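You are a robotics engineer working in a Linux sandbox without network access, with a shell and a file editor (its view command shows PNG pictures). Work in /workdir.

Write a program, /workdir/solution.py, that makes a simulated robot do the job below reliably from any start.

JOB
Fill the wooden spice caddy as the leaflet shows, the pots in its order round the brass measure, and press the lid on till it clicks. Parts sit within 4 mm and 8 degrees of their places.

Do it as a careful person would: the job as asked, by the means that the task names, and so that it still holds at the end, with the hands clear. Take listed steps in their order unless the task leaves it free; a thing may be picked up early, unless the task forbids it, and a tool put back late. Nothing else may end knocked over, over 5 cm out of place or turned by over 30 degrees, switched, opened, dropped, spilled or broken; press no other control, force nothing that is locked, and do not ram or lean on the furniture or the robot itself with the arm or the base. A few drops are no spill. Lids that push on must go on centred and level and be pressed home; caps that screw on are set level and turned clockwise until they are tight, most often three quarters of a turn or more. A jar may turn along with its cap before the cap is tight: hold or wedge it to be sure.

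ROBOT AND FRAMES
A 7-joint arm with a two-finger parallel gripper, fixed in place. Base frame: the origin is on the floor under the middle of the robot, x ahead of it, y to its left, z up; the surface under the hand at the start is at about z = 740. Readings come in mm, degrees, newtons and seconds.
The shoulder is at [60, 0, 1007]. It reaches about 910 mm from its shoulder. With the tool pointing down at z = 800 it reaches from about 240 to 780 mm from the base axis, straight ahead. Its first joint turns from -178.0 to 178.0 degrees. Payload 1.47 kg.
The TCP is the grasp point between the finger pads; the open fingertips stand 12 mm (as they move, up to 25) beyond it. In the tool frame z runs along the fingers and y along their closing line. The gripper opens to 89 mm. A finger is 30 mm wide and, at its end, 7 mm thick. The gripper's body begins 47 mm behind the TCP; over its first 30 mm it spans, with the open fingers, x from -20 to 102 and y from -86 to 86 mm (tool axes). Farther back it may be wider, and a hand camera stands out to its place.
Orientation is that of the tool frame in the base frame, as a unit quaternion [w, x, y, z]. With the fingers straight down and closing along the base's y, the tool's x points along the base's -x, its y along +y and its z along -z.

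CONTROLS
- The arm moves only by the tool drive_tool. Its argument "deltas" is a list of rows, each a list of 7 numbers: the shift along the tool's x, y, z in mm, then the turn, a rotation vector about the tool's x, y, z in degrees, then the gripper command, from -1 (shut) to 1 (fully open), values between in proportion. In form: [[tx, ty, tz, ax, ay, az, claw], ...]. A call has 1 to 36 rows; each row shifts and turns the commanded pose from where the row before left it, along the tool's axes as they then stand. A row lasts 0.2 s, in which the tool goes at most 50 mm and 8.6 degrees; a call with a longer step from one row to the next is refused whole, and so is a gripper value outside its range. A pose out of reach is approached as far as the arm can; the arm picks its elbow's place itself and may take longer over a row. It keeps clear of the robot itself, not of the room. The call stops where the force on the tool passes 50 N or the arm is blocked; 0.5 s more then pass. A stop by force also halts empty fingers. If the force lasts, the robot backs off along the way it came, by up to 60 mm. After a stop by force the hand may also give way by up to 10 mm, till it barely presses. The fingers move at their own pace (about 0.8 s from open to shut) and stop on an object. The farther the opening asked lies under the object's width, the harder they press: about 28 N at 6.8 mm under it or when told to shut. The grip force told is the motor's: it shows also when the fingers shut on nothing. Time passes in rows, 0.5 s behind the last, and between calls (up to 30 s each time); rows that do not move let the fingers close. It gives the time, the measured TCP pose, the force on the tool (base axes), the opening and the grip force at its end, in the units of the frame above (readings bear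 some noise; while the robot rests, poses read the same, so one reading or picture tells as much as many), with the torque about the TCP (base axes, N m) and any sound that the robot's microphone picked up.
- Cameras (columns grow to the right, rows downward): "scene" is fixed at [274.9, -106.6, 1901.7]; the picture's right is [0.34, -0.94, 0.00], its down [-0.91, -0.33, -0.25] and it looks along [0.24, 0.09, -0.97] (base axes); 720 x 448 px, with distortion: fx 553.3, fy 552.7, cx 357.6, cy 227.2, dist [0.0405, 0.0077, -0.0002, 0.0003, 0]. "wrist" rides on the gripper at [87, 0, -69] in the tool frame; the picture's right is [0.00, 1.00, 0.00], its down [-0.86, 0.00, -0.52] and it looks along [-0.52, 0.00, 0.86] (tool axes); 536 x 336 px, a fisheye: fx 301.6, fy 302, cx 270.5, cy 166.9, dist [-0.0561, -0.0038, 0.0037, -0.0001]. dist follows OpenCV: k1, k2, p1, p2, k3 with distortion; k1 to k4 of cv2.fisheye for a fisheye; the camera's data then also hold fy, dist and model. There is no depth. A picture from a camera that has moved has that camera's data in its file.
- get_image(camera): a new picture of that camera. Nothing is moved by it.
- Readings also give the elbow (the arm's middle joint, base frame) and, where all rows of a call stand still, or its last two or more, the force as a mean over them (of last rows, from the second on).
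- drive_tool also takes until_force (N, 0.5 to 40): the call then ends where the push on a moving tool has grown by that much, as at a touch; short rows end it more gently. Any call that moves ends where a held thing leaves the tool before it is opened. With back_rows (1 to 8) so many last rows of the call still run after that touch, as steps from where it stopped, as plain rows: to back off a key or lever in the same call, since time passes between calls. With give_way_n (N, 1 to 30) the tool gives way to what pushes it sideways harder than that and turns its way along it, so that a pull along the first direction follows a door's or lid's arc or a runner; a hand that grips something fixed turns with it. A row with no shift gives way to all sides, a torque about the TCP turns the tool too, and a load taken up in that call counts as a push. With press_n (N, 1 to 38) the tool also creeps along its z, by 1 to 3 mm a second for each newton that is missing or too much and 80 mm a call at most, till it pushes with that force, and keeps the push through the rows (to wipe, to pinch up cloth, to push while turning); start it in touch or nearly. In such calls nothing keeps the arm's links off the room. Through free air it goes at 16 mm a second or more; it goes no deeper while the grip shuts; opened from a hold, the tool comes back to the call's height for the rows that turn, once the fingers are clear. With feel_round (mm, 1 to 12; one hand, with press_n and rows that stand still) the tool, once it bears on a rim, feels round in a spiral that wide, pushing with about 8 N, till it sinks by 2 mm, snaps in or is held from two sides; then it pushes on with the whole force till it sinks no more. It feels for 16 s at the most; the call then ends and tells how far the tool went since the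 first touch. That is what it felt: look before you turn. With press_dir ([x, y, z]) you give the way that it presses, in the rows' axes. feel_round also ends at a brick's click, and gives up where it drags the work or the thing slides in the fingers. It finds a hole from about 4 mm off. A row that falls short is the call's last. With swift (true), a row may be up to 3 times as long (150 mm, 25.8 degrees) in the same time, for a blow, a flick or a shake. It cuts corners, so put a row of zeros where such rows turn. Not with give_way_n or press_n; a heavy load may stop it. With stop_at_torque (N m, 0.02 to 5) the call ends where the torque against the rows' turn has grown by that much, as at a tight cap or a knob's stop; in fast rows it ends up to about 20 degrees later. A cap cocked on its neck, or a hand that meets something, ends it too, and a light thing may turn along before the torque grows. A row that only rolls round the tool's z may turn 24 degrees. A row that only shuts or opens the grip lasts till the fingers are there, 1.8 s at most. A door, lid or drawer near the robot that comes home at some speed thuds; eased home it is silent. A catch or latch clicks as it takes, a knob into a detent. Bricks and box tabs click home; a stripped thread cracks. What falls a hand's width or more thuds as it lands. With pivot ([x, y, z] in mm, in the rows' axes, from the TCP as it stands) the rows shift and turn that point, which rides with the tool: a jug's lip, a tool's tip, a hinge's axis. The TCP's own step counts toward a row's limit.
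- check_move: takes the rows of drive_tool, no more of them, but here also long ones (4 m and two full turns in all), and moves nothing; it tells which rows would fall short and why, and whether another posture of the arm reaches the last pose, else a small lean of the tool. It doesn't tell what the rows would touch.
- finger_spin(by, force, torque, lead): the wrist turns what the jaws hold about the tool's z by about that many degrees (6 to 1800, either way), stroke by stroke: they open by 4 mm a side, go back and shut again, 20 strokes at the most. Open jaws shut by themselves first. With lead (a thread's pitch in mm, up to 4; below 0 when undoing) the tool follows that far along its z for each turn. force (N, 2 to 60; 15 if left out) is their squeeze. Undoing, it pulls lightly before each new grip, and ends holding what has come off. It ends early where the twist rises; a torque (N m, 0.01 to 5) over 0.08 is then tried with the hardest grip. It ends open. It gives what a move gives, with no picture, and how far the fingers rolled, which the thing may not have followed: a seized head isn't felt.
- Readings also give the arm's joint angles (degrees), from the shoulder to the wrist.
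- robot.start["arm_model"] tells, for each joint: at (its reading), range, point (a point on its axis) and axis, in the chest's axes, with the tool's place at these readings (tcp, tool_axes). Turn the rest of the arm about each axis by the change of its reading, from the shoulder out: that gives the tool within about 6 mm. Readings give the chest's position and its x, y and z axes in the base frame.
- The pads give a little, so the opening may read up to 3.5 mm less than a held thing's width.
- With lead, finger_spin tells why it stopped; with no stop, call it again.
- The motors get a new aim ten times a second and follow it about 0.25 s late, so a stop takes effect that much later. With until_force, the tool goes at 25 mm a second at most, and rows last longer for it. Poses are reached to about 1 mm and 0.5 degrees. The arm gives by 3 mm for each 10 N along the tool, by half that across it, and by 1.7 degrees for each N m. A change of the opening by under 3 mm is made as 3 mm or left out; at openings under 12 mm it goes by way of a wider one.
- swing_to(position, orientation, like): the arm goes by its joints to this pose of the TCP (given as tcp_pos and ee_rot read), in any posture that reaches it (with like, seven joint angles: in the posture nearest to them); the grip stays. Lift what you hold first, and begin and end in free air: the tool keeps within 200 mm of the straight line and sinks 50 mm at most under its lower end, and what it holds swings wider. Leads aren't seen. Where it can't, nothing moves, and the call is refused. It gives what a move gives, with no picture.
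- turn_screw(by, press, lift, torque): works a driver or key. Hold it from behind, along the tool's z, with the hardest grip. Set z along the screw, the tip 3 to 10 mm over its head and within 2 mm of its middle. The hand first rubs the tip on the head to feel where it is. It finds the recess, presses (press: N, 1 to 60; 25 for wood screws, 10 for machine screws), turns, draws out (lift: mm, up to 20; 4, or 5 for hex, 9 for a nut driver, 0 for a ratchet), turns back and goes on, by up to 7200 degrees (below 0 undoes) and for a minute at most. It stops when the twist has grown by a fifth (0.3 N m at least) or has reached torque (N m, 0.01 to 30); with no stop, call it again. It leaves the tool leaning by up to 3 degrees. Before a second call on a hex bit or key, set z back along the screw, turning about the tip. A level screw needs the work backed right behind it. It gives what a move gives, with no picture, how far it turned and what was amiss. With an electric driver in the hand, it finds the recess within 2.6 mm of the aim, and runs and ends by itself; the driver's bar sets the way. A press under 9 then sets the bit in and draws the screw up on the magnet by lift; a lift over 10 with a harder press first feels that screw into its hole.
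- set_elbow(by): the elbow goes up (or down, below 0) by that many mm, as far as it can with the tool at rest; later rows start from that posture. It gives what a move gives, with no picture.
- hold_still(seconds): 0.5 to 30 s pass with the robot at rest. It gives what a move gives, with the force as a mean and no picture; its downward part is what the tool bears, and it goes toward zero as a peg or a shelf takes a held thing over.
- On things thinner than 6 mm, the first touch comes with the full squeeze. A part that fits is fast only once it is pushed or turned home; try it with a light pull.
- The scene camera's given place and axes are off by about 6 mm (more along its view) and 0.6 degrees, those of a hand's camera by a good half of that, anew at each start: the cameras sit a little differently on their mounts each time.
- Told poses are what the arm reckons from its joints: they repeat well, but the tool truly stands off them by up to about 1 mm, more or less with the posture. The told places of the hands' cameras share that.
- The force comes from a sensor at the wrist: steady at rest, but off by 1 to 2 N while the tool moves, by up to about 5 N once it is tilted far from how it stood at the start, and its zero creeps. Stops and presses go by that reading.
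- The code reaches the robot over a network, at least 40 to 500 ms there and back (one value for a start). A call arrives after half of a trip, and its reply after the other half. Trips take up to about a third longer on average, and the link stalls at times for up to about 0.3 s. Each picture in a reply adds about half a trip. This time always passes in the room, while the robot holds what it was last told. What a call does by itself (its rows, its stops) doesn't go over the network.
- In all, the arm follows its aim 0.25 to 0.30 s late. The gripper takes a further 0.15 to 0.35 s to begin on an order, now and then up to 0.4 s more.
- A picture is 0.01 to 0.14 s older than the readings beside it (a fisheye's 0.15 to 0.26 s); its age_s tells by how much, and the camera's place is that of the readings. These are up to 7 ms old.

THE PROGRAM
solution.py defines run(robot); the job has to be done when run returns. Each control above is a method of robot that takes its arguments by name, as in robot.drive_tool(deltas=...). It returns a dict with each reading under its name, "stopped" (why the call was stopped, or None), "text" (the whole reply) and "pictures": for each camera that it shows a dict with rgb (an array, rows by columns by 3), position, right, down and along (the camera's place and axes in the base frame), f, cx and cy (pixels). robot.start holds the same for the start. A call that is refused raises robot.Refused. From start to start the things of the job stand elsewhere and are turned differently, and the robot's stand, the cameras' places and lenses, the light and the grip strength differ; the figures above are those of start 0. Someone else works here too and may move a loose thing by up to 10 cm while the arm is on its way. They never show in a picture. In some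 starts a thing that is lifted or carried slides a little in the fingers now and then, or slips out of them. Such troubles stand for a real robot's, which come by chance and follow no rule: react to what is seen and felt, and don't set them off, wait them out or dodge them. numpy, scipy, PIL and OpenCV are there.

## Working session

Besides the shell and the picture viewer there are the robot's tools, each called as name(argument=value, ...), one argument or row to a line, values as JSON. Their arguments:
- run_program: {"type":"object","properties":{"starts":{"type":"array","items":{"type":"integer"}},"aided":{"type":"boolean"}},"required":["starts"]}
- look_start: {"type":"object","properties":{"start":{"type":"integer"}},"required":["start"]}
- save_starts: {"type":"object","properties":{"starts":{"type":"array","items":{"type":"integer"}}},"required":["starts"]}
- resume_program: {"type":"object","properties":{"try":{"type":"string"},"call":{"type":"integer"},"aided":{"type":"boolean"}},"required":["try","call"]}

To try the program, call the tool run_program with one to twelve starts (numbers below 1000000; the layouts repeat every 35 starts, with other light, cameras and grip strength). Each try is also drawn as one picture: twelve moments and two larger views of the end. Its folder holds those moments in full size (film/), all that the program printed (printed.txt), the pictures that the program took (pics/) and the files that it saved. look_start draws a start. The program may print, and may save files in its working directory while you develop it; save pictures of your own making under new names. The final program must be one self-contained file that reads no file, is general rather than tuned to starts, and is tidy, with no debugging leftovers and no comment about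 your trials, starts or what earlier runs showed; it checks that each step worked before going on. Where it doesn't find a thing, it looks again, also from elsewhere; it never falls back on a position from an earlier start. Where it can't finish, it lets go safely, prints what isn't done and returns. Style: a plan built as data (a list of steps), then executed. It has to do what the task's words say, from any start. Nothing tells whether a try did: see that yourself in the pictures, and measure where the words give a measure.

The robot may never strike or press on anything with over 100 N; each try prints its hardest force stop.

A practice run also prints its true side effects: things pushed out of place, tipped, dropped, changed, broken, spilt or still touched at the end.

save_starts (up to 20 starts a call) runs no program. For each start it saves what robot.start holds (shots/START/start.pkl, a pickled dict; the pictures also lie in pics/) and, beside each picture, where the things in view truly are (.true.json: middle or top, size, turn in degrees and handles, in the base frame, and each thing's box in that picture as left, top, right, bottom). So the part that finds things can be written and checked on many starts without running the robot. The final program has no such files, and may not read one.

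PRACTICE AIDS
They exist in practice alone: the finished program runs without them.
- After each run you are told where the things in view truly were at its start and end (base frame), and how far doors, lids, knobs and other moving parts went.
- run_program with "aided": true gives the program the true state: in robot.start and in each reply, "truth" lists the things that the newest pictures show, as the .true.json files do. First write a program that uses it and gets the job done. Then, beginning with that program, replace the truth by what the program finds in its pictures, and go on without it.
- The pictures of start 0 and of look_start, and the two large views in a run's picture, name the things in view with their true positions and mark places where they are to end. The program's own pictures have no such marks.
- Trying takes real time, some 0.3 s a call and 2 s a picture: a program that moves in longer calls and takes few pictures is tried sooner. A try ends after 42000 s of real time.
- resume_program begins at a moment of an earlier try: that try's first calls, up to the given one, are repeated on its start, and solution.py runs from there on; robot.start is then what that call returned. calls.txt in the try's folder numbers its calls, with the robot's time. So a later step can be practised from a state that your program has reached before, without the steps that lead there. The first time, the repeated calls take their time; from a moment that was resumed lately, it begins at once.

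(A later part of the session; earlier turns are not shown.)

```bash
cd /workdir; cat src/b_see.py
```

```text
# ---------------------------------------------------------------- pictures

class Camera:
    """What is known of the wrist camera: the table's colour in it and its mounting error."""

    def __init__(self):
        self.table = None
        self.mount = np.zeros(6)


class View:
    """One wrist picture, in colours relative to the table, with the fingers masked out."""

    def __init__(self, picture, camera, opening):
        self.lens, self.camera = picture, camera
        left, _, right = np.linalg.svd(np.array([picture[k] for k in ("right", "down", "along")]).T)
        self.axes, self.place = left @ right, np.array(picture["position"], float)
        self.tool_axes = self.axes @ (turn("y", -CAMERA_LEAN) @ turn("z", 90)).T
        self.tcp = self.place - self.tool_axes @ CAMERA_PLACE
        self.free = np.zeros(picture["rgb"].shape[:2], np.uint8)
        self.free[3:-3, 3:-3] = 1
        margin = 1.0 if camera.mount.any() else 5.0
        for box in hand_boxes(opening)[:8]:
            corners = np.array(list(product(*[(low - margin, high + margin) for low, high in box])))
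            self.hide(self.tcp + corners @ self.tool_axes.T)
        self.colour = self.relative_colours(picture["rgb"])

    def relative_colours(self, rgb):
        red, green, blue = cv2.split(np.log(rgb.astype(np.float32) + 8))
        colour = np.dstack([(red + green + blue) / 3, red - green, green - blue])
        if self.camera.table is None:
            self.camera.table = np.median(colour[self.free > 0][:, 1:], axis=0)
        colour[..., 1:] -= self.camera.table
        table = np.exp(-((colour[..., 1:] / 0.05) ** 2).sum(-1)) * self.free + 1e-3
        level = cv2.GaussianBlur(table * colour[..., 0], (0, 0), 30) / cv2.GaussianBlur(table, (0, 0), 30)
        colour[..., 0] -= level
        return colour

    @cached_property
    def edge_field(self):
        """Each pixel's edge direction as (cos, sin) of its doubled angle, longest on sharp edges."""
        dy, dx = np.gradient(cv2.GaussianBlur(self.colour * np.float32([1, 2, 2]), (0, 0), 0.8), axis=(0, 1))
        xx, yy, xy = (dx * dx).sum(-1), (dy * dy).sum(-1), (dx * dy).sum(-1)
        scale = self.free / (0.5 * (xx + yy) + cv2.GaussianBlur(xx + yy, (0, 0), 2.0) + 0.03 ** 2)
        return np.dstack([(xx - yy) * scale, 2 * xy * scale]).astype(np.float32)

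    def paint(self, mask, points, value):
        cv2.fillConvexPoly(mask, cv2.convexHull(self.pixels(points).round().astype(np.int32)), value)

    def hide(self, points):
        self.paint(self.free, points, 0)
        self.__dict__.pop("edge_field", None)

    def pixels(self, points, mount=None):
        mount = self.camera.mount if mount is None else mount
        local = ((points - self.place) @ self.axes - mount[:3]) @ spin(mount[3:])
        across = np.hypot(local[..., 0], local[..., 1]) + 1e-9
        angle = np.minimum(np.arctan2(across, local[..., 2]), 1.4)
        scale = angle * np.polyval([*self.lens["dist"][::-1], 1.0], angle ** 2) / across
        focus, middle = (self.lens["f"], self.lens["fy"]), (self.lens["cx"], self.lens["cy"])
        return local[..., :2] * scale[..., None] * focus + middle

    def sample(self, pixels):
        """The colours at a two-dimensional array of pixels, and which of them can be seen."""
        pixels = pixels.astype(np.float32)
        return (cv2.remap(self.colour, pixels, None, cv2.INTER_CUBIC, borderMode=cv2.BORDER_REPLICATE),
                cv2.remap(self.free, pixels, None, cv2.INTER_NEAREST) > 0)

    def colours(self, points):
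        return self.sample(self.pixels(points))

    def shows(self, place):
        return self.colours(circle(place, 20.0)[None, :, 0])[1].mean() > 0.7


class Grid:
    """A level patch of the room on which pictures are laid out flat."""

    def __init__(self, middle, half_x, half_y, step):
        self.step = step
        self.points = np.stack(np.meshgrid(middle[0] + np.arange(-half_x, half_x + step, step),
                                           middle[1] + np.arange(-half_y, half_y + step, step),
                                           [0.0], indexing="ij"), -1)[:, :, 0]

    def cell(self, place):
        return tuple(np.round((place[:2] - self.points[0, 0, :2]) / self.step).astype(int))

    def beyond(self, place, radius):
        return np.linalg.norm(self.points[..., :2] - place[:2], axis=-1) > radius

    def flat(self, view, z):
        return view.colours(self.points + z * UP)

    def band(self, inner, outer):
        """A ring-shaped kernel that sums to one, and the direction of each of its cells."""
        cells = int(outer / self.step) + 1
        x, y = np.mgrid[-cells:cells + 1, -cells:cells + 1] * self.step
        radius = np.hypot(x, y)
        kernel = np.clip(np.minimum(radius - inner, outer - radius) / self.step + 0.5, 0, 1)
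        return kernel / kernel.sum(), np.arctan2(y, x)

    def mean(self, values, inner, outer):
        return convolve(values, self.band(inner, outer)[0])

    def roundness(self, views, z, inner, outer):
        """From 0 to 1: how well edges run round each cell between two radii, in all views."""
        kernel, angle = self.band(inner, outer)
        total, weight = 0.0, 0.25
        for view in views:
            colour, seen = self.flat(view, z)
            colour = cv2.GaussianBlur(colour * np.float32([1, 2, 2]), (0, 0), 0.8)
            dx, dy = np.gradient(colour, self.step, axis=(0, 1))
            xx, yy, xy = (dx * dx).sum(-1), (dy * dy).sum(-1), (dx * dy).sum(-1)
            scale = seen / (xx + yy + 0.03 ** 2)
            total = (total + convolve((xx - yy) * scale, kernel * np.cos(2 * angle))
                     + convolve(2 * xy * scale, kernel * np.sin(2 * angle)))
            weight = weight + convolve(seen, kernel)
        return total / weight

    def share(self, views, z, test):
        """From 0 to 1: in how many of the views that see a cell its colour passes a test."""
        flats = [self.flat(view, z) for view in views]
        return sum(test(colour) * seen for colour, seen in flats) / (sum(seen for _, seen in flats) + 0.01)

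    def peaks(self, score, least, spacing, most):
        score, found = score.copy(), []
        while len(found) < most and score.max() > least:
            place = self.points[np.unravel_index(score.argmax(), score.shape)]
            found.append((place, float(score.max())))
            score[~self.beyond(place, spacing)] = -np.inf
        return found


def convolve(values, kernel):
    return cv2.filter2D(values.astype(np.float32), -1, kernel.astype(np.float32),
                        borderType=cv2.BORDER_CONSTANT)


def is_table(colour):
    return (abs(colour[..., 1]) < 0.06) & (abs(colour[..., 2]) < 0.11) & (abs(colour[..., 0]) < 0.4)


def is_walnut(colour):
    redness = colour[..., 1] - 0.6 * colour[..., 2]
    return (redness > 0.09) & (redness < 0.5) & (colour[..., 0] < 0.1)


def is_brass(colour):
    return (colour[..., 2] > 0.3) & (colour[..., 1] > -0.08) & (colour[..., 1] < 0.7 * colour[..., 2])


def is_paper(colour):
    return (colour[..., 2] < -0.1) & (colour[..., 1] < -0.04) & (colour[..., 0] > -0.25)


# ---------------------------------------------------------------- fitting circles to edges

def circle(middle, radius, axes=np.eye(3), count=72):
    """A circle as an outline: its points and their tangents, stacked."""
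    outward = heading(np.arange(count) * 360.0 / count) @ axes.T
    return np.stack([middle + radius * outward, np.cross(axes[:, 2], outward)], 1)


def cylinder(top, radius, bottom):
    """Points round both ends of an upright cylinder."""
    return np.concatenate([circle(middle, radius)[:, 0] for middle in (top, at_height(top, bottom))])


def outline_of(view, shape, top, axes=np.eye(3)):
    """The edges of a part as one view sees them; points that face away get no tangent."""
    axis, lines = axes[:, 2], []
    for edge in shape.edges:
        line = circle(top - edge.depth * axis, edge.radius, axes, 144 if edge.radius > 50 else 72)
        points, tangents = line[:, 0], line[:, 1]
        sight = unit(view.place - points)
        facing = {"top": sight @ axis, "wall": (sight * np.cross(tangents, axis)).sum(1), "base": -sight @ axis}
        shown = np.max([facing[face] for face in edge.faces], axis=0) > 0.18
        lines.append(np.stack([points + edge.bulge * unit(np.cross(tangents, sight)), tangents * shown[:, None]], 1))
    return np.concatenate(lines)


def pixel_normals(view, outline, mount=None):
    """The pixels of an outline, and the unit vectors across it."""
    here = view.pixels(outline[:, 0], mount)
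    along = view.pixels(outline[:, 0] + 0.1 * outline[:, 1], mount) - here
    return here, unit(along[:, ::-1] * [1, -1])


def edge_scores(view, outline, shifts):
    """For each shift of an outline, how well it runs along edges in a view."""
    shown = outline[:, 1].any(1)
    if not shown.any():
        return np.zeros(len(shifts))
    outline = outline[shown]
    across, down = pixel_normals(view, outline)[1].T
    pixels = view.pixels(outline[:, 0] + shifts[:, None]).astype(np.float32)
    field = cv2.remap(view.edge_field, pixels, None, cv2.INTER_LINEAR)
    return (field[..., 0] * (across ** 2 - down ** 2) + field[..., 1] * 2 * across * down).mean(1)


def find_edges(view, outline, reach, mount):
    """The strongest colour step within reach of each point of an outline: pixel, normal, found, visible."""
    points, tangents = outline[:, 0], outline[:, 1]
    here, normal = pixel_normals(view, outline, mount)
    across = unit(np.cross(tangents, view.place - points))
    span = np.maximum(reach * abs(((view.pixels(points + across, mount) - here) * normal).sum(1)), 1.2)
    steps = np.arange(-span.max() - 2.5, span.max() + 2.5, 0.25)
    colour, seen = view.sample(here[:, None] + steps[:, None] * normal[:, None])
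    slope = np.gradient(cv2.GaussianBlur(colour, (15, 1), 2.8), 0.25, axis=1)
    strength = np.linalg.norm(slope * [1, 2, 2], axis=-1)
    inside = abs(steps) <= span[:, None]
    peak = (strength >= np.roll(strength, 1, 1)) & (strength >= np.roll(strength, -1, 1)) & inside
    best = (strength * peak).argmax(1)
    visible = (seen | ~inside).all(1) & tangents.any(1)
    found = visible & ((strength * peak).max(1) > 0.03)
    return here + steps[best][:, None] * normal, normal, found, visible


def fit_edges(views, model, guess, spread, reaches):
    """Adjust numbers till model(numbers, index) = (outline, mount) lies on each view's edges.

    Returns the numbers and the share of the visible outline that lies on an edge.
    """
    numbers = np.array(guess, float)
    for reach in reaches:
        edges = []
        for index, view in enumerate(views):
            outline, mount = model(numbers, index)
            edges.append(find_edges(view, outline, reach, mount))

        def misses(trial):
            gaps = []
            for index, (view, (pixel, normal, found, _)) in enumerate(zip(views, edges)):
                outline, mount = model(trial, index)
                gaps.append(((pixel - view.pixels(outline[:, 0], mount)) * normal).sum(1)[found])
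            return np.concatenate(gaps)

        def cost(trial):
            gaps = misses(trial) / max(0.4, 0.3 * reach)
            return np.r_[0.7 * np.sign(gaps) * np.sqrt(np.log1p(gaps ** 2)), (trial - guess) / spread]

        numbers = least_squares(cost, numbers, x_scale="jac", max_nfev=12).x
    visible = sum(edge[3].sum() for edge in edges)
    return numbers, (abs(misses(numbers)) < 0.8).sum() / (visible + 10.0)


# ---------------------------------------------------------------- finding the things

@dataclass(frozen=True)
class Caddy:
    """The middle of the caddy's top face and the direction of its first hole."""
    top: np.ndarray
    angle: float

    def hole(self, name):
        if name not in RING:
            return self.top
        return self.top + RING_RADIUS * heading(self.angle + RING.index(name) * 360.0 / len(RING))

    def seat(self, name):
        """The top of a part when it is home."""
        return self.hole(name) + (SHAPES[name].height - SHAPES[name].overlap) * UP

    def outline(self, holes=FILLING):
        return np.reshape([circle(self.hole(name), POT_HOLE if name in RING else MEASURE_HOLE, count=48)
                           for name in holes], (-1, 2, 3))


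def find_caddy(views, grid, angle=180.0, seated=()):
    """The caddy, roughly, with its first hole near a direction; None if it isn't seen."""
    z = TABLE + CADDY_HEIGHT
    wood = grid.share(views, z, is_walnut)
    disc = np.clip(grid.mean(wood, 0, 105) - 0.5 * grid.mean(wood, 125, 140), 0, 0.3) / 0.3
    empty = grid.roundness(views, z, POT_HOLE - 2.5, POT_HOLE + 2.5)
    full = grid.roundness(views, z + POT.height - HOLE_DEPTH, 18.5, 24.0) if seated else None
    best = (0.2, None)
    most = 180.0 if 0 < len(set(seated) & set(RING)) < len(RING) else 24.0
    for trial in angle + np.arange(-most, most + 1, 2.0):
        shifts = np.round([Caddy(np.zeros(3), trial).hole(name)[:2] / grid.step for name in RING]).astype(int)
        score = disc * np.mean([np.roll(full if name in seated else empty, -shift, (0, 1))
                                for name, shift in zip(RING, shifts)], axis=0)
        for place, value in grid.peaks(score, best[0], 1, 1):
            best = (value, Caddy(place + z * UP, trial))
    return best[1]


def calibrate(views, caddy):
    """Fit the caddy and the camera's mounting error together to views from several sides."""
    def model(numbers, index):
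        wobble = numbers[10 + 6 * index:16 + 6 * index]
        return Caddy(numbers[:3], numbers[3]).outline(), numbers[4:10] + wobble

    guess = np.r_[caddy.top, caddy.angle, np.zeros(6 + 6 * len(views))]
    spread = np.r_[20, 20, 0.7, 10, [3] * 3, [0.3] * 3, ([0.3] * 3 + [0.06] * 3) * len(views)]
    numbers, support = fit_edges(views, model, guess, spread, (9, 5, 2.5, 1.5))
    return Caddy(numbers[:3], numbers[3]), numbers[4:10], support


def find_leaflets(views, grid):
    """For each leaflet on the table, the middle of its foot and the way it leans back."""
    paper = grid.share(views, TABLE, is_paper)
    table = grid.share(views, TABLE, is_table)
    cells = int((LEAFLET_WIDTH / 2 + 40) / grid.step)
    x, y = np.mgrid[-cells:cells + 1, -cells:cells + 1] * grid.step
    angles, scores = np.arange(-20.0, 21.0, 2.0), []
    for angle in angles:
        back, side = np.tensordot(turn("z", -angle)[:2, :2], [x, y], 1)
        within = abs(side) < LEAFLET_WIDTH / 2
        foot, before = within & (back > 0) & (back < 10), within & (back < 0) & (back > -10)
        beside = ~within & (abs(side) < LEAFLET_WIDTH / 2 + 30) & (back > 0) & (back < 10)
        step = foot / foot.sum() - before / before.sum()
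        score = convolve(paper, step - 0.5 * beside / beside.sum()) - 0.2 * convolve(table, step)
        scores.append(score * (convolve(table, before / before.sum()) > 0.2))
    best = angles[np.argmax(scores, axis=0)]
    return [(place + TABLE * UP, float(best[grid.cell(place)]))
            for place, _ in grid.peaks(np.max(scores, axis=0), 0.5, LEAFLET_WIDTH, 3)]


def spice_misfit(view, top, axes=np.eye(3)):
    """How unlike each spice the window of a pot looks (0 to 9), or None where it is hidden."""
    disc = np.array([circle(top, radius, axes, 24)[:, 0] for radius in (4, 8, 11, 14, 16)])
    colour, seen = view.colours(disc)
    if seen.mean() < 0.6:
        return None
    gaps = colour[..., None, :] - list(SPICES.values())
    gaps[..., 0] /= np.where(gaps[..., 0] < 0, 2.2, 1.0)
    misfit = np.minimum(((gaps / [0.2, 0.07, 0.12]) ** 2).sum(-1), 9)
    bead, _ = view.colours(circle(top, 21.0, axes)[None, :, 0])
    if np.median(bead[0, :, 0]) > 0.2:
        glare = colour[..., 0] > 0.25
        misfit[glare] = [1.5 if name == "white" else 3.0 for name in SPICES]
    return dict(zip(SPICES, misfit[seen].mean(0)))


def wrong_spice(name, view, top):
    """Whether a pot's window clearly shows another spice than the one named."""
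    misfit = spice_misfit(view, top) if name in RING else None
    LOG('spice', name, misfit)
    return bool(misfit) and misfit[name] > min(misfit.values()) + 2


def find_pots(views, grid, clear, expected):
    """The tops of the pots seen in the clear part of a grid; `expected` maps names to places or None."""
    z = TABLE + POT.height
    score = grid.roundness(views, z, 18.5, 24.0) - np.maximum(grid.roundness(views, z, 3.0, 9.0), 0)
    tops, costs = [], []
    for place, value in grid.peaks(score * clear, 0.25, 40, 25):
        misfits = [misfit for misfit in (spice_misfit(view, place + z * UP) for view in views) if misfit]
        if misfits:
            tops.append(place + z * UP)
            costs.append([np.median([misfit[name] for misfit in misfits]) + 10 * max(0.0, 0.55 - value)
                          + surprise(place, known) for name, known in expected.items()])
    if not tops or not expected:
        return {}
    costs = np.minimum(costs, 4.0)
    return {list(expected)[j]: tops[i] for i, j in zip(*linear_sum_assignment(costs)) if costs[i, j] < 4.0}


def surprise(place, known):
    """What it costs to take a thing at a place for the one last seen at another."""
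    if known is None:
        return 0.0
    return -1.5 if apart(place, known) < 10 else 0.0 if apart(place, known) < MOVED_AT_MOST else np.inf


def find_measure(views, grid, clear):
    z = TABLE + MEASURE.height
    brass = grid.share(views, z, is_brass)
    dark = grid.share(views, z, lambda colour: colour[..., 0] < -0.4)
    blob = grid.mean(np.maximum(brass, 0.6 * dark), 0, 14) - grid.mean(brass, 18, 21)
    score = blob * np.minimum(grid.mean(brass, 0, 19), 0.3) / 0.3 * grid.roundness(views, z, 13.5, 17.0)
    return next((place + z * UP for place, _ in grid.peaks(score * clear, 0.08, 1, 1)), None)


def find_lid(views, grid, clear):
    z = TABLE + LID_WALL
    wood = grid.share(views, z, is_walnut)
    score = (grid.mean(wood, 98, 107) - 0.5 * grid.mean(wood, 35, 65)) * grid.roundness(views, z, 95, 110)
    return next((place + (TABLE + LID.height) * UP for place, _ in grid.peaks(score * clear, 0.12, 1, 1)), None)


def lattice(directions, spans, steps):
    """Shifts that fill a box whose sides run along some directions."""
    ticks = [step * np.arange(-round(span / step), round(span / step) + 1) for span, step in zip(spans, steps)]
    return np.array(list(product(*ticks))) @ np.array(directions)


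def fit_standing(view, shape, top, span=4.0):
    """Refine the place of an upright part; also tells how well its edges fit."""
    shifts = lattice(np.eye(3)[:2], (span, span), (0.4, 0.4))
    top = top + shifts[edge_scores(view, outline_of(view, shape, top), shifts).argmax()]
    return fit_edges([view], lambda numbers, _: (outline_of(view, shape, numbers), None),
                     top, np.array([2, 2, 0.1]), (0.8, 0.5))


def fit_held(view, shape, top, lean, span=8.0):
    """Find a held part near a place and a lean about the fingers' closing line."""
    closing = view.tool_axes[:, 1]
    sight = unit(top - view.place)
    shifts = lattice([sight, np.cross(sight, closing), closing], (span, span, 0.6), (1.5, 0.5, 0.6))
    unlikely = abs(shifts) @ [0.012, 0.012, 0.002]

    def model(numbers, _):
        return outline_of(view, shape, numbers[:3], spin(numbers[3] * closing)), None

    options = []
    for angle in lean + np.arange(-1.5 * span, 1.5 * span + 1, 1.5 if shape is LID else 3.0):
        scores = edge_scores(view, model(np.r_[top, angle], 0)[0], shifts) - unlikely - 0.002 * abs(angle - lean)
        options.append((scores.max(), *(top + shifts[scores.argmax()]), angle))
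    numbers, support = fit_edges([view], model, np.array(max(options)[1:]), np.array([2, 2, 2, 3]), (0.8, 0.5, 0.5))
    return numbers[:3], numbers[3], support


def fit_caddy(view, caddy, seated):
    """Refine the caddy's place on its empty holes and on the rims of the parts in the others."""
    empty = [name for name in FILLING if name not in seated]
    rims = {name: SHAPES[name].rim for name in FILLING if name in seated}
    covered = np.zeros_like(view.free)
    for name in rims:
        view.paint(covered, cylinder(caddy.seat(name), SHAPES[name].radius + 1, caddy.top[2]), 1)
    column, row = view.pixels(caddy.outline(empty)[:, 0]).round().astype(int).T
    shown = covered[row.clip(0, len(covered) - 1), column.clip(0, covered.shape[1] - 1)] == 0

    def model(numbers, _):
        trial = Caddy(numbers[:3], numbers[3])
        parts = [outline_of(view, shape, trial.seat(name) + [*play, 0.0])
                 for (name, shape), play in zip(rims.items(), numbers[4:].reshape(-1, 2))]
        return np.concatenate([trial.outline(empty)[shown], *parts]), None

    guess = np.r_[caddy.top, caddy.angle, np.zeros(2 * len(rims))]
    shifts = lattice(np.eye(3)[:2], (6, 6), (0.5, 0.5))
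    guess[:3] += shifts[edge_scores(view, model(guess, 0)[0], shifts).argmax()]
    spread = np.r_[2, 2, 0.1, 0.5, [0.4] * 2 * len(rims)]
    numbers, support = fit_edges([view], model, guess, spread, (1.5, 0.9))
    return Caddy(numbers[:3], numbers[3]), support


# ---------------------------------------------------------------- parts that may have fallen

@dataclass(frozen=True)
class Rest:
    """How a part rests on the table: its top leans toward yaw by 0, 90 (on its side) or 180 degrees."""
    middle: np.ndarray
    yaw: float
    lean: float

    @property
    def axes(self):
        return turn("z", self.yaw) @ turn("y", self.lean)

    def outline(self, view, shape):
        """All edges of a part that rests so, and both flanks of its wall."""
        axis = self.axes[:, 2]
        whole = replace(shape, edges=shape.edges + shape.base_edges)
        aside = np.cross(axis, unit(view.place - self.middle))
        flanks = [(self.middle + along * shape.height * axis + side * shape.radius * unit(aside),
                   axis * (np.linalg.norm(aside) > 0.35))
                  for side, along in product((-1, 1), np.linspace(-0.45, 0.45, 16))]
        return np.concatenate([outline_of(view, whole, self.middle + shape.height / 2 * axis, self.axes), flanks])

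    def cup_evidence(self, view):
        """From -1 to 1: whether the measure's deep red inside shows at this top, or at the other end."""
        axis = self.axes[:, 2]
        facing = unit(view.place - self.middle) @ axis
        end = self.middle + np.sign(facing) * MEASURE.height / 2 * axis
        colour, seen = view.colours(np.array([circle(end, radius, self.axes, 24)[:, 0] for radius in (4, 8, 11)]))
        if not 0.35 < abs(facing) < 0.9 or seen.mean() < 0.6:
            return 0.0
        return np.sign(facing) * np.clip((np.median(colour[seen] @ [0, 1, -0.15]) - 0.22) / 0.1, -1, 1)


def find_rest(views, shape, place, span):
    """The likeliest way in which a pot or the measure rests near a place, and how well that fits."""
    views = sorted(views, key=lambda view: (not view.shows(place), apart(view.place, place)))
    views = [view for view in views[:3] if view.shows(place)] or views[:1]
    shifts = lattice(np.eye(3)[:2], (span, span), (span / 7, span / 7))
    options = []
    for yaw, lean in [(0, 0), (0, 180), *product(range(0, 360, 6), [90])]:
        rest = Rest(at_height(place, TABLE + (shape.radius if lean == 90 else shape.height / 2)), yaw, lean)
        scores = np.mean([edge_scores(view, rest.outline(view, shape), shifts) for view in views], axis=0)
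        rest = replace(rest, middle=rest.middle + shifts[scores.argmax()])
        evidence = sum(rest.cup_evidence(view) for view in views) if shape is MEASURE else 0.0
        options.append((rest, scores.max() * (1 + 0.12 * (lean == 0) + 0.25 * np.clip(evidence, -1, 1))))
    LOG('rests', place, [(r.lean, r.yaw, round(float(v), 2)) for r, v in [options[0], options[1], max(options[2:], key=lambda o: o[1])]])
    return max(options, key=lambda option: option[1])
```

```bash
cd /workdir; cat src/c_arm.py src/d_plan.py
```

```text
# ---------------------------------------------------------------- poses and room for the hand

@dataclass(frozen=True)
class Pose:
    """A TCP place; yaw is the direction of the camera's side, and tilt swings the fingers toward it."""
    place: np.ndarray
    yaw: float
    tilt: float = 0.0

    @property
    def axes(self):
        return turn("z", self.yaw) @ turn("y", -self.tilt) @ np.diag([1.0, -1.0, -1.0])

    def shifted(self, shift):
        return replace(self, place=self.place + shift)

    def at_height(self, z):
        return replace(self, place=at_height(self.place, z))

    def toward(self, other, share):
        return Pose(*(a + (b - a) * share for a, b in
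                      zip((self.place, self.yaw, self.tilt), (other.place, other.yaw, other.tilt))))

    @property
    def wrist(self):
        """Where the forearm ends: off the hand's axis, toward the shoulder."""
        fingers = self.axes[:, 2]
        root = self.place - HAND_LENGTH * fingers
        return root + WRIST_OFFSET * unit(np.cross(fingers, np.cross(SHOULDER - root, fingers)))

    @property
    def roll(self):
        """The last joint's reading when the wrist stands so."""
        x, y, _ = (self.wrist - self.place) @ self.axes
        return np.degrees(np.arctan2(y, -x))

    @property
    def slack(self):
        """How much of the arm's length is to spare in this pose."""
        return ARM_LENGTH - np.linalg.norm(self.wrist - SHOULDER)


def viewpoint(target, distance, yaw, tilt):
    """The pose from which the camera has a target in the middle of its picture."""
    axes = Pose(target, yaw, tilt).axes
    return Pose(target - axes @ (CAMERA_PLACE + distance * turn("y", -CAMERA_LEAN)[:, 2]), yaw, tilt)


def overview(place, distance):
    """A pose from which the camera looks down on a place on the table, or as near it as is easy."""
    reach = apart(place, SHOULDER)
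    target = at_height(SHOULDER + np.clip(reach, 300, 760) * heading(bearing(place)), TABLE)
    return viewpoint(target, distance, bearing(place) / 2, np.interp(reach, (320, 520, 760), (12, CAMERA_LEAN, 42)))


@lru_cache
def hand_points(opening):
    points = []
    for index, box in enumerate(hand_boxes(opening)):
        step = 6 if index < 8 else 15
        points += product(*[np.linspace(low, high, int((high - low) / step) + 2) for low, high in box])
    return np.array(points)


def clearance(points, posts, leaflets):
    """The least gap between some points and the table, upright cylinders and leaflets."""
    gaps = [points[:, 2] - TABLE]
    for top, radius in posts:
        beside, above = np.hypot(*(points[:, :2] - top[:2]).T) - radius, points[:, 2] - top[2]
        gaps.append(np.where((beside > 0) & (above > 0), np.hypot(beside, above), np.maximum(beside, above)))
    for foot, angle in leaflets:
        back, side, up = ((points - foot) @ turn("z", angle)).T
        before = up * np.sin(np.radians(LEAFLET_LEAN)) - back * np.cos(np.radians(LEAFLET_LEAN))
        outside = [before, abs(side) - LEAFLET_WIDTH / 2, up - LEAFLET_HEIGHT, back - LEAFLET_DEPTH]
        gaps.append(np.max(outside, axis=0) - 5.0)
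    return float(np.min(gaps))


# ---------------------------------------------------------------- the arm

class Setback(Exception):
    """A step did not work as planned; it may be tried again."""


class OutOfReach(Setback):
    """The arm's present posture does not get the tool to a pose."""


class Arm:
    """Moves the tool between poses.

    The controls take steps from the pose last commanded, which is not reported. `pose` is where
    the tool is meant to be, and `told` (place, axes) the best guess of the commanded pose.
    """

    def __init__(self, robot):
        self.robot, self.state = robot, robot.start
        self.opening, self.sounds = FULL_OPENING, []
        self.adopt()

    @property
    def place(self):
        return np.array(self.state["tcp_pos"], float)

    @property
    def axes(self):
        return Rotation.from_quat(np.roll(self.state["ee_rot"], -1)).as_matrix()

    @property
    def width(self):
        return self.state["gripper_width"]

    @property
    def awkward(self):
        """Whether the elbow has drifted aside or the wrist has turned over, which costs reach."""
        joints = self.state["joint angles"]
        return abs(joints[0] - bearing(self.place)) > 40 or abs(joints[6] - self.pose.roll) > 80

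    def call(self, control, **arguments):
        try:
            reply = getattr(self.robot, control)(**arguments)
        except self.robot.Refused as refusal:
            raise Setback(f"the robot refused a call ({refusal})") from refusal
        if reply.get("heard"):
            self.sounds.append(reply["heard"])
        if "tcp_pos" in reply:
            self.state = reply
        return reply

    def drive(self, steps, **options):
        claw = 2 * self.opening / FULL_OPENING - 1
        return self.call("drive_tool", deltas=[[*map(float, step), claw] for step in steps], **options)["stopped"]

    def adopt(self):
        """Take the measured pose as the meant and the commanded one."""
        yaw = wrap(np.degrees(np.arctan2(self.axes[0, 1], -self.axes[1, 1])), bearing(self.place))
        tilt = np.degrees(np.arctan2(self.axes[:, 2] @ heading(yaw), -self.axes[2, 2]))
        self.pose, self.told = Pose(self.place, yaw, tilt), (self.place, self.axes)

    def arrive(self, goal):
        """Compare the measured pose with a goal and learn from the gap; tells if it is small."""
        shift = self.place - goal.place
        twist = Rotation.from_matrix(self.axes @ goal.axes.T).as_rotvec(degrees=True)
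        there = np.linalg.norm(shift) < 2.5 and np.linalg.norm(twist) < 1.0
        share = 0.4 if there else 1.0
        self.pose, self.told = goal, (goal.place + share * shift, spin(share * twist) @ goal.axes)
        return there

    def swing(self, goal):
        """Go to a pose in free air by the joints, ending with the elbow up."""
        quaternion = np.roll(Rotation.from_matrix(goal.axes).as_quat(), 1)
        like = [bearing(goal.place), 20, 0, 90, 0, 70, goal.roll]
        self.call("swing_to", position=goal.place.tolist(), orientation=quaternion.tolist(),
                  like=[float(angle) for angle in like])
        if not self.arrive(goal):
            self.adopt()
            self.move(goal)

    def steps(self, goal, speed):
        """Rows that ease to a goal at up to `speed` mm a row, and a last one that stands still."""
        place, axes = self.told
        start = replace(self.pose, place=place)
        error = Rotation.from_matrix(axes @ start.axes.T).as_rotvec(degrees=True)
        swing = np.hypot(goal.yaw - start.yaw, goal.tilt - start.tilt) + np.linalg.norm(error)
        count = int(1.5 * max(np.linalg.norm(goal.place - place) / speed, swing / 8.4)) + 1
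        shares = np.linspace(0, 1, count + 1)
        path = [(start.toward(goal, share).place, spin((1 - share) * error) @ start.toward(goal, share).axes)
                for share in shares ** 2 * (3 - 2 * shares)]
        return [np.r_[(b[0] - a[0]) @ a[1], Rotation.from_matrix(a[1].T @ b[1]).as_rotvec(degrees=True)]
                for a, b in zip(path, path[1:])] + [np.zeros(6)]

    def move(self, goal, speed=48):
        """Go to a pose through free air."""
        for options in ({}, {"until_force": 12}, {"until_force": 12}):
            steps = self.steps(goal, speed)
            for first in range(0, len(steps), 36):
                stopped = self.drive(steps[first:first + 36], **options)
                if stopped:
                    self.adopt()
                    raise Setback(f"a move was {stopped.split(';')[0]}")
            if self.arrive(goal):
                return
        self.adopt()
        raise OutOfReach("a pose was not reached")

    def feel_way(self, rise, force):
        """Go slowly up, or down, till something resists; tells whether something did."""
        goal = self.pose.shifted(rise * UP)
        count = min(int(abs(rise) / 3) + 1, 36)
        stopped = self.drive([np.r_[rise / count * UP @ self.told[1], 0, 0, 0]] * count, until_force=force)
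        self.pose = goal.at_height(self.place[2]) if stopped else goal
        self.told = (at_height(self.told[0], self.place[2] if stopped else self.told[0][2] + rise), self.told[1])
        return bool(stopped)

    def press(self, force, **options):
        """Push straight down with a force."""
        self.drive([np.zeros(6)] * 8, press_n=force, press_dir=(-UP @ self.pose.axes).tolist(), **options)
        self.pose, self.told = replace(self.pose, place=self.place), (self.place, self.axes)

    def grip(self, opening):
        self.opening = opening
        self.drive([np.zeros(6)])


# ---------------------------------------------------------------- what stands where, and how to take it

ROOM = Grid((620.0, -100.0), 400, 750, 2.0)
CARRY_HEIGHT = TABLE + CADDY_HEIGHT - HOLE_DEPTH + POT.height + 16
LOOK_RISE = 70.0
PAD_BITE = 9.0
PICK_PLAY, PLACE_PLAY = 8.0, 3.0
BACK_TILT, FORWARD_TILT = -30.0, 55.0
FLAT_THING, TALL_THING = 15.0, 220.0


def cheapest(options):
    return min(options, key=lambda option: option[0])


@dataclass(frozen=True)
class Grasp:
    """How a part is taken: the tool's tilt, how far under its top, and the yaws at both ends."""
    tilt: float
    drop: float
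    pick_yaw: float = 0.0
    place_yaw: float = 0.0

    def pose(self, shape, top, yaw):
        fingers = Pose(top, yaw, self.tilt).axes[:, 2]
        reach = fingertip(2 * shape.grip_radius) - PAD_BITE
        return Pose(top - self.drop * UP - reach * fingers, yaw, self.tilt)


@dataclass(frozen=True)
class Righting:
    """A move of a fallen part: the poses that take it and set it down, its width there, and its new spot."""
    pick: Pose
    down: Pose
    width: float
    spot: np.ndarray


class Table:
    """What has been seen on the table; `bare` tells where on the grid ROOM no foreign thing stands."""

    def __init__(self):
        self.caddy, self.leaflets, self.bare, self.foreign = None, [], None, []
        self.loose, self.last_seen, self.seated = {}, {}, []
        self.blocked = []

    def standing(self, name, place):
        """The top of a part that stands on the table, as high as the camera measures it."""
        return at_height(place, self.caddy.top[2] - CADDY_HEIGHT + SHAPES[name].height)

    def forget(self, name, place):
        self.loose.pop(name, None)
        self.last_seen[name] = place

    def open_ground(self, grid):
        """The cells of a grid where loose parts may stand."""
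        clear = grid.beyond(self.caddy.top, CADDY_RADIUS + 10) & ~grid.beyond(self.caddy.top, 680)
        for foot, angle in self.leaflets:
            back, side, _ = np.moveaxis((grid.points - foot) @ turn("z", angle), -1, 0)
            clear &= (back < 0) | (abs(side) > LEAFLET_WIDTH / 2)
        return clear

    def notice(self, views, grid):
        """Note the upright loose parts that some views show on a grid; returns their names."""
        def within_range(name):
            return clear & ~grid.beyond(self.loose[name], MOVED_AT_MOST) if name in self.loose else clear

        clear, found = self.open_ground(grid), {}
        if "lid" not in self.seated:
            found["lid"] = find_lid(views, grid, within_range("lid") & grid.beyond(self.caddy.top, 200))
            if found["lid"] is not None:
                clear &= grid.beyond(found["lid"], LID_RADIUS + 10)
        pots = find_pots(views, grid, clear, {name: self.loose.get(name) for name in RING if name not in self.seated})
        for top in pots.values():
            clear &= grid.beyond(top, 30)
        if "measure" not in self.seated:
            found["measure"] = find_measure(views, grid, within_range("measure"))
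        found = {name: self.standing(name, top) for name, top in {**found, **pots}.items() if top is not None}
        self.loose.update(found)
        return list(found)

    def chart(self, views):
        """Note the leaflets, the parts and the foreign things that views of the whole table show."""
        self.leaflets = find_leaflets(views, ROOM)
        self.bare = ROOM.share(views, TABLE, is_table)
        self.notice(views, ROOM)
        for top, radius in self.posts():
            self.bare[~ROOM.beyond(top, radius + 20)] = 1.0
        island = ROOM.mean(self.bare, 75, 95) > 0.55
        for radius, height in ((45.0, TALL_THING), (27.0, FLAT_THING)):
            spots = ROOM.peaks(ROOM.mean(1 - self.bare, 0, 0.85 * radius) * island, 0.7, 2 * radius, 12)
            self.foreign += [(place + (TABLE + height) * UP, radius) for place, _ in spots]

    def newcomers(self, name, views):
        """Places where something of a part's size has turned up that is no known thing."""
        shape = SHAPES[name]
        test = is_brass if shape is MEASURE else lambda colour: ~is_table(colour)
        clear = self.open_ground(ROOM) & (ROOM.mean(self.bare, 0, shape.radius) > 0.6)
        for top, radius in self.posts((name,)):
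            clear &= ROOM.beyond(top, radius + shape.radius - 8)
        odd = ROOM.share(views, TABLE + shape.radius, test)
        blobs = ROOM.mean(odd, 0, shape.radius) - 0.5 * ROOM.mean(odd, 1.5 * shape.radius, 2.5 * shape.radius)
        blobs *= blobs >= cv2.dilate(blobs, np.ones((7, 7)))
        return [at_height(place, TABLE + shape.radius) for place, _ in ROOM.peaks(blobs * clear, 0.08, 30, 12)]

    def posts(self, without=()):
        """The things on the table as upright cylinders: (middle of the top, radius)."""
        tops = {**self.loose, **{name: self.caddy.seat(name) for name in self.seated}}
        posts = [(top, SHAPES[name].grip_radius) for name, top in tops.items() if name not in without]
        if "lid" in tops and "lid" not in without:
            posts.append((tops["lid"] - (LID.height - LID_WALL) * UP, LID_RADIUS))
        return posts + [(self.caddy.top, CADDY_RADIUS)] + self.foreign

    def strain(self, pose, opening, without=()):
        """How tight a pose is for the arm's reach and the hand's room; inf if too tight."""
        slack = min(pose.slack, pose.shifted(LOOK_RISE * UP).slack)
        if (slack < 3 or abs(pose.yaw - bearing(pose.place)) > 160
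                or apart(pose.place - HAND_LENGTH * pose.axes[:, 2], SHOULDER) < 170):
            return np.inf
        posts = self.posts(without)
        room = min(clearance(pose.place + hand_points(opening) @ pose.axes.T, posts, self.leaflets),
                   clearance(pose.wrist[None], posts, self.leaflets) - WRIST_RADIUS)
        tried = sum(apart(pose.place, old.place) < 15 and abs(pose.yaw - old.yaw) < 30 for old in self.blocked)
        return 3 * max(0, 8 - room) + max(0, 16 - slack) + 40 * tried if room > 1.5 else np.inf

    def side_views(self, place):
        """Two poses from which the camera sees a place aslant, from different sides."""
        poses = [viewpoint(place, 240, bearing(place) + yaw, tilt)
                 for yaw, tilt in ((-45, -8), (45, -8), (-45, 10), (45, 10), (0, 62), (-30, 31), (30, 31), (0, 45))]
        return [pose for pose in poses if self.strain(pose, FULL_OPENING) == 0][:2] or [overview(place, 330)]

    def best_yaw(self, name, grasp, top, play, without):
        """The least strain, and its yaw, with which the hand gets to a part's top."""
        shape, best = SHAPES[name], (np.inf, None)
        for offset in sorted(np.arange(-130.0, 131.0, 5.0), key=abs):
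            if abs(offset) / 30 < best[0]:
                pose = grasp.pose(shape, top, bearing(top) + offset)
                strain = self.strain(pose, 2 * (shape.grip_radius + play), (name, *without))
                best = cheapest([best, (abs(offset) / 30 + strain, pose.yaw)])
        return best

    def plan_grasp(self, name, goal, most_tilt, without=()):
        """The easiest grasp that takes a loose part to a goal, or None."""
        best = (np.inf, None)
        for tilt, drop in product(np.arange(0.0, most_tilt + 1, 5), (9.0, 4.0)):
            grasp, cost = Grasp(tilt, drop), tilt / 2 + 9.0 - drop
            for top, play, end in ((self.loose[name], PICK_PLAY, "pick_yaw"), (goal, PLACE_PLAY, "place_yaw")):
                if cost < best[0]:
                    strain, yaw = self.best_yaw(name, grasp, top, play, without)
                    grasp, cost = replace(grasp, **{end: yaw}), cost + strain
            best = cheapest([best, (cost, grasp)])
        return best[1]

    def plan_righting(self, name, rest):
        """The easiest move that turns a fallen part a quarter toward upright, or lays it where that can be done."""
        shape, lying = SHAPES[name], rest.lean == 90

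        def reach_for(place, yaw, tilt, width):
            pose = Grasp(tilt, 21.5).pose(shape, self.standing(name, place), wrap(yaw, bearing(place)))
            return self.strain(pose, width + 2 * PICK_PLAY, (name,)) + abs(pose.yaw - bearing(place)) / 30, pose

        picks = []
        for side, tilt in product(range(0, 360, 90 if lying else 30), (BACK_TILT, -20, 0, 15, 30, 45)):
            turning = tilt < 0 and not (lying and side)
            width = shape.height if lying and side % 180 else 2 * shape.radius
            cost, pose = reach_for(rest.middle, rest.yaw + side, tilt, width)
            picks.append((cost + (tilt if turning else 30 + abs(tilt) + side % 180 / 9), pose, width, turning))
        pick_cost, pick, width, turning = cheapest(picks)
        best = (np.inf, None)
        for spot, offset in product(self.free_spots(name, rest.middle), range(-120, 121, 30)):
            down = Grasp(FORWARD_TILT if turning else pick.tilt, 18.0).pose(shape, spot, bearing(spot) + offset)
            cost = apart(spot, rest.middle) / 50 + abs(offset) / 30 + self.strain(down, width + 2 * PLACE_PLAY, (name,))
            if not (turning and lying):
                toward = down.yaw + (rest.yaw - pick.yaw if lying else 0)
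                cost += reach_for(spot, toward, BACK_TILT, 2 * shape.radius)[0]
            best = cheapest([best, (pick_cost + cost, Righting(pick, down, width, spot))])
        if best[1] is None:
            raise Setback(f"{title(name)} has fallen where it can't be reached")
        return best[1]

    def free_spots(self, name, near, least=0.0):
        """Tops of a part if it stood on bare table within easy reach, at least so far from a place."""
        def distance(place):
            return np.linalg.norm(ROOM.points[..., :2] - place[:2], axis=-1)

        radius = SHAPES[name].radius
        gap = np.minimum(np.min([distance(top) - size for top, size in self.posts((name,))], axis=0) - radius, 60)
        free = ((ROOM.mean(self.bare, 0, radius + 25) > 0.85) & (gap > 12) & (distance(near) >= least)
                & (distance(SHOULDER) > 330) & (distance(SHOULDER) < 660))
        spots = ROOM.peaks(np.where(free, 8 * gap - distance(near), -np.inf), -np.inf, 70, 16)
        if not spots:
            raise Setback(f"there is no free spot for {title(name)}")
        return [self.standing(name, place) for place, _ in spots]
```

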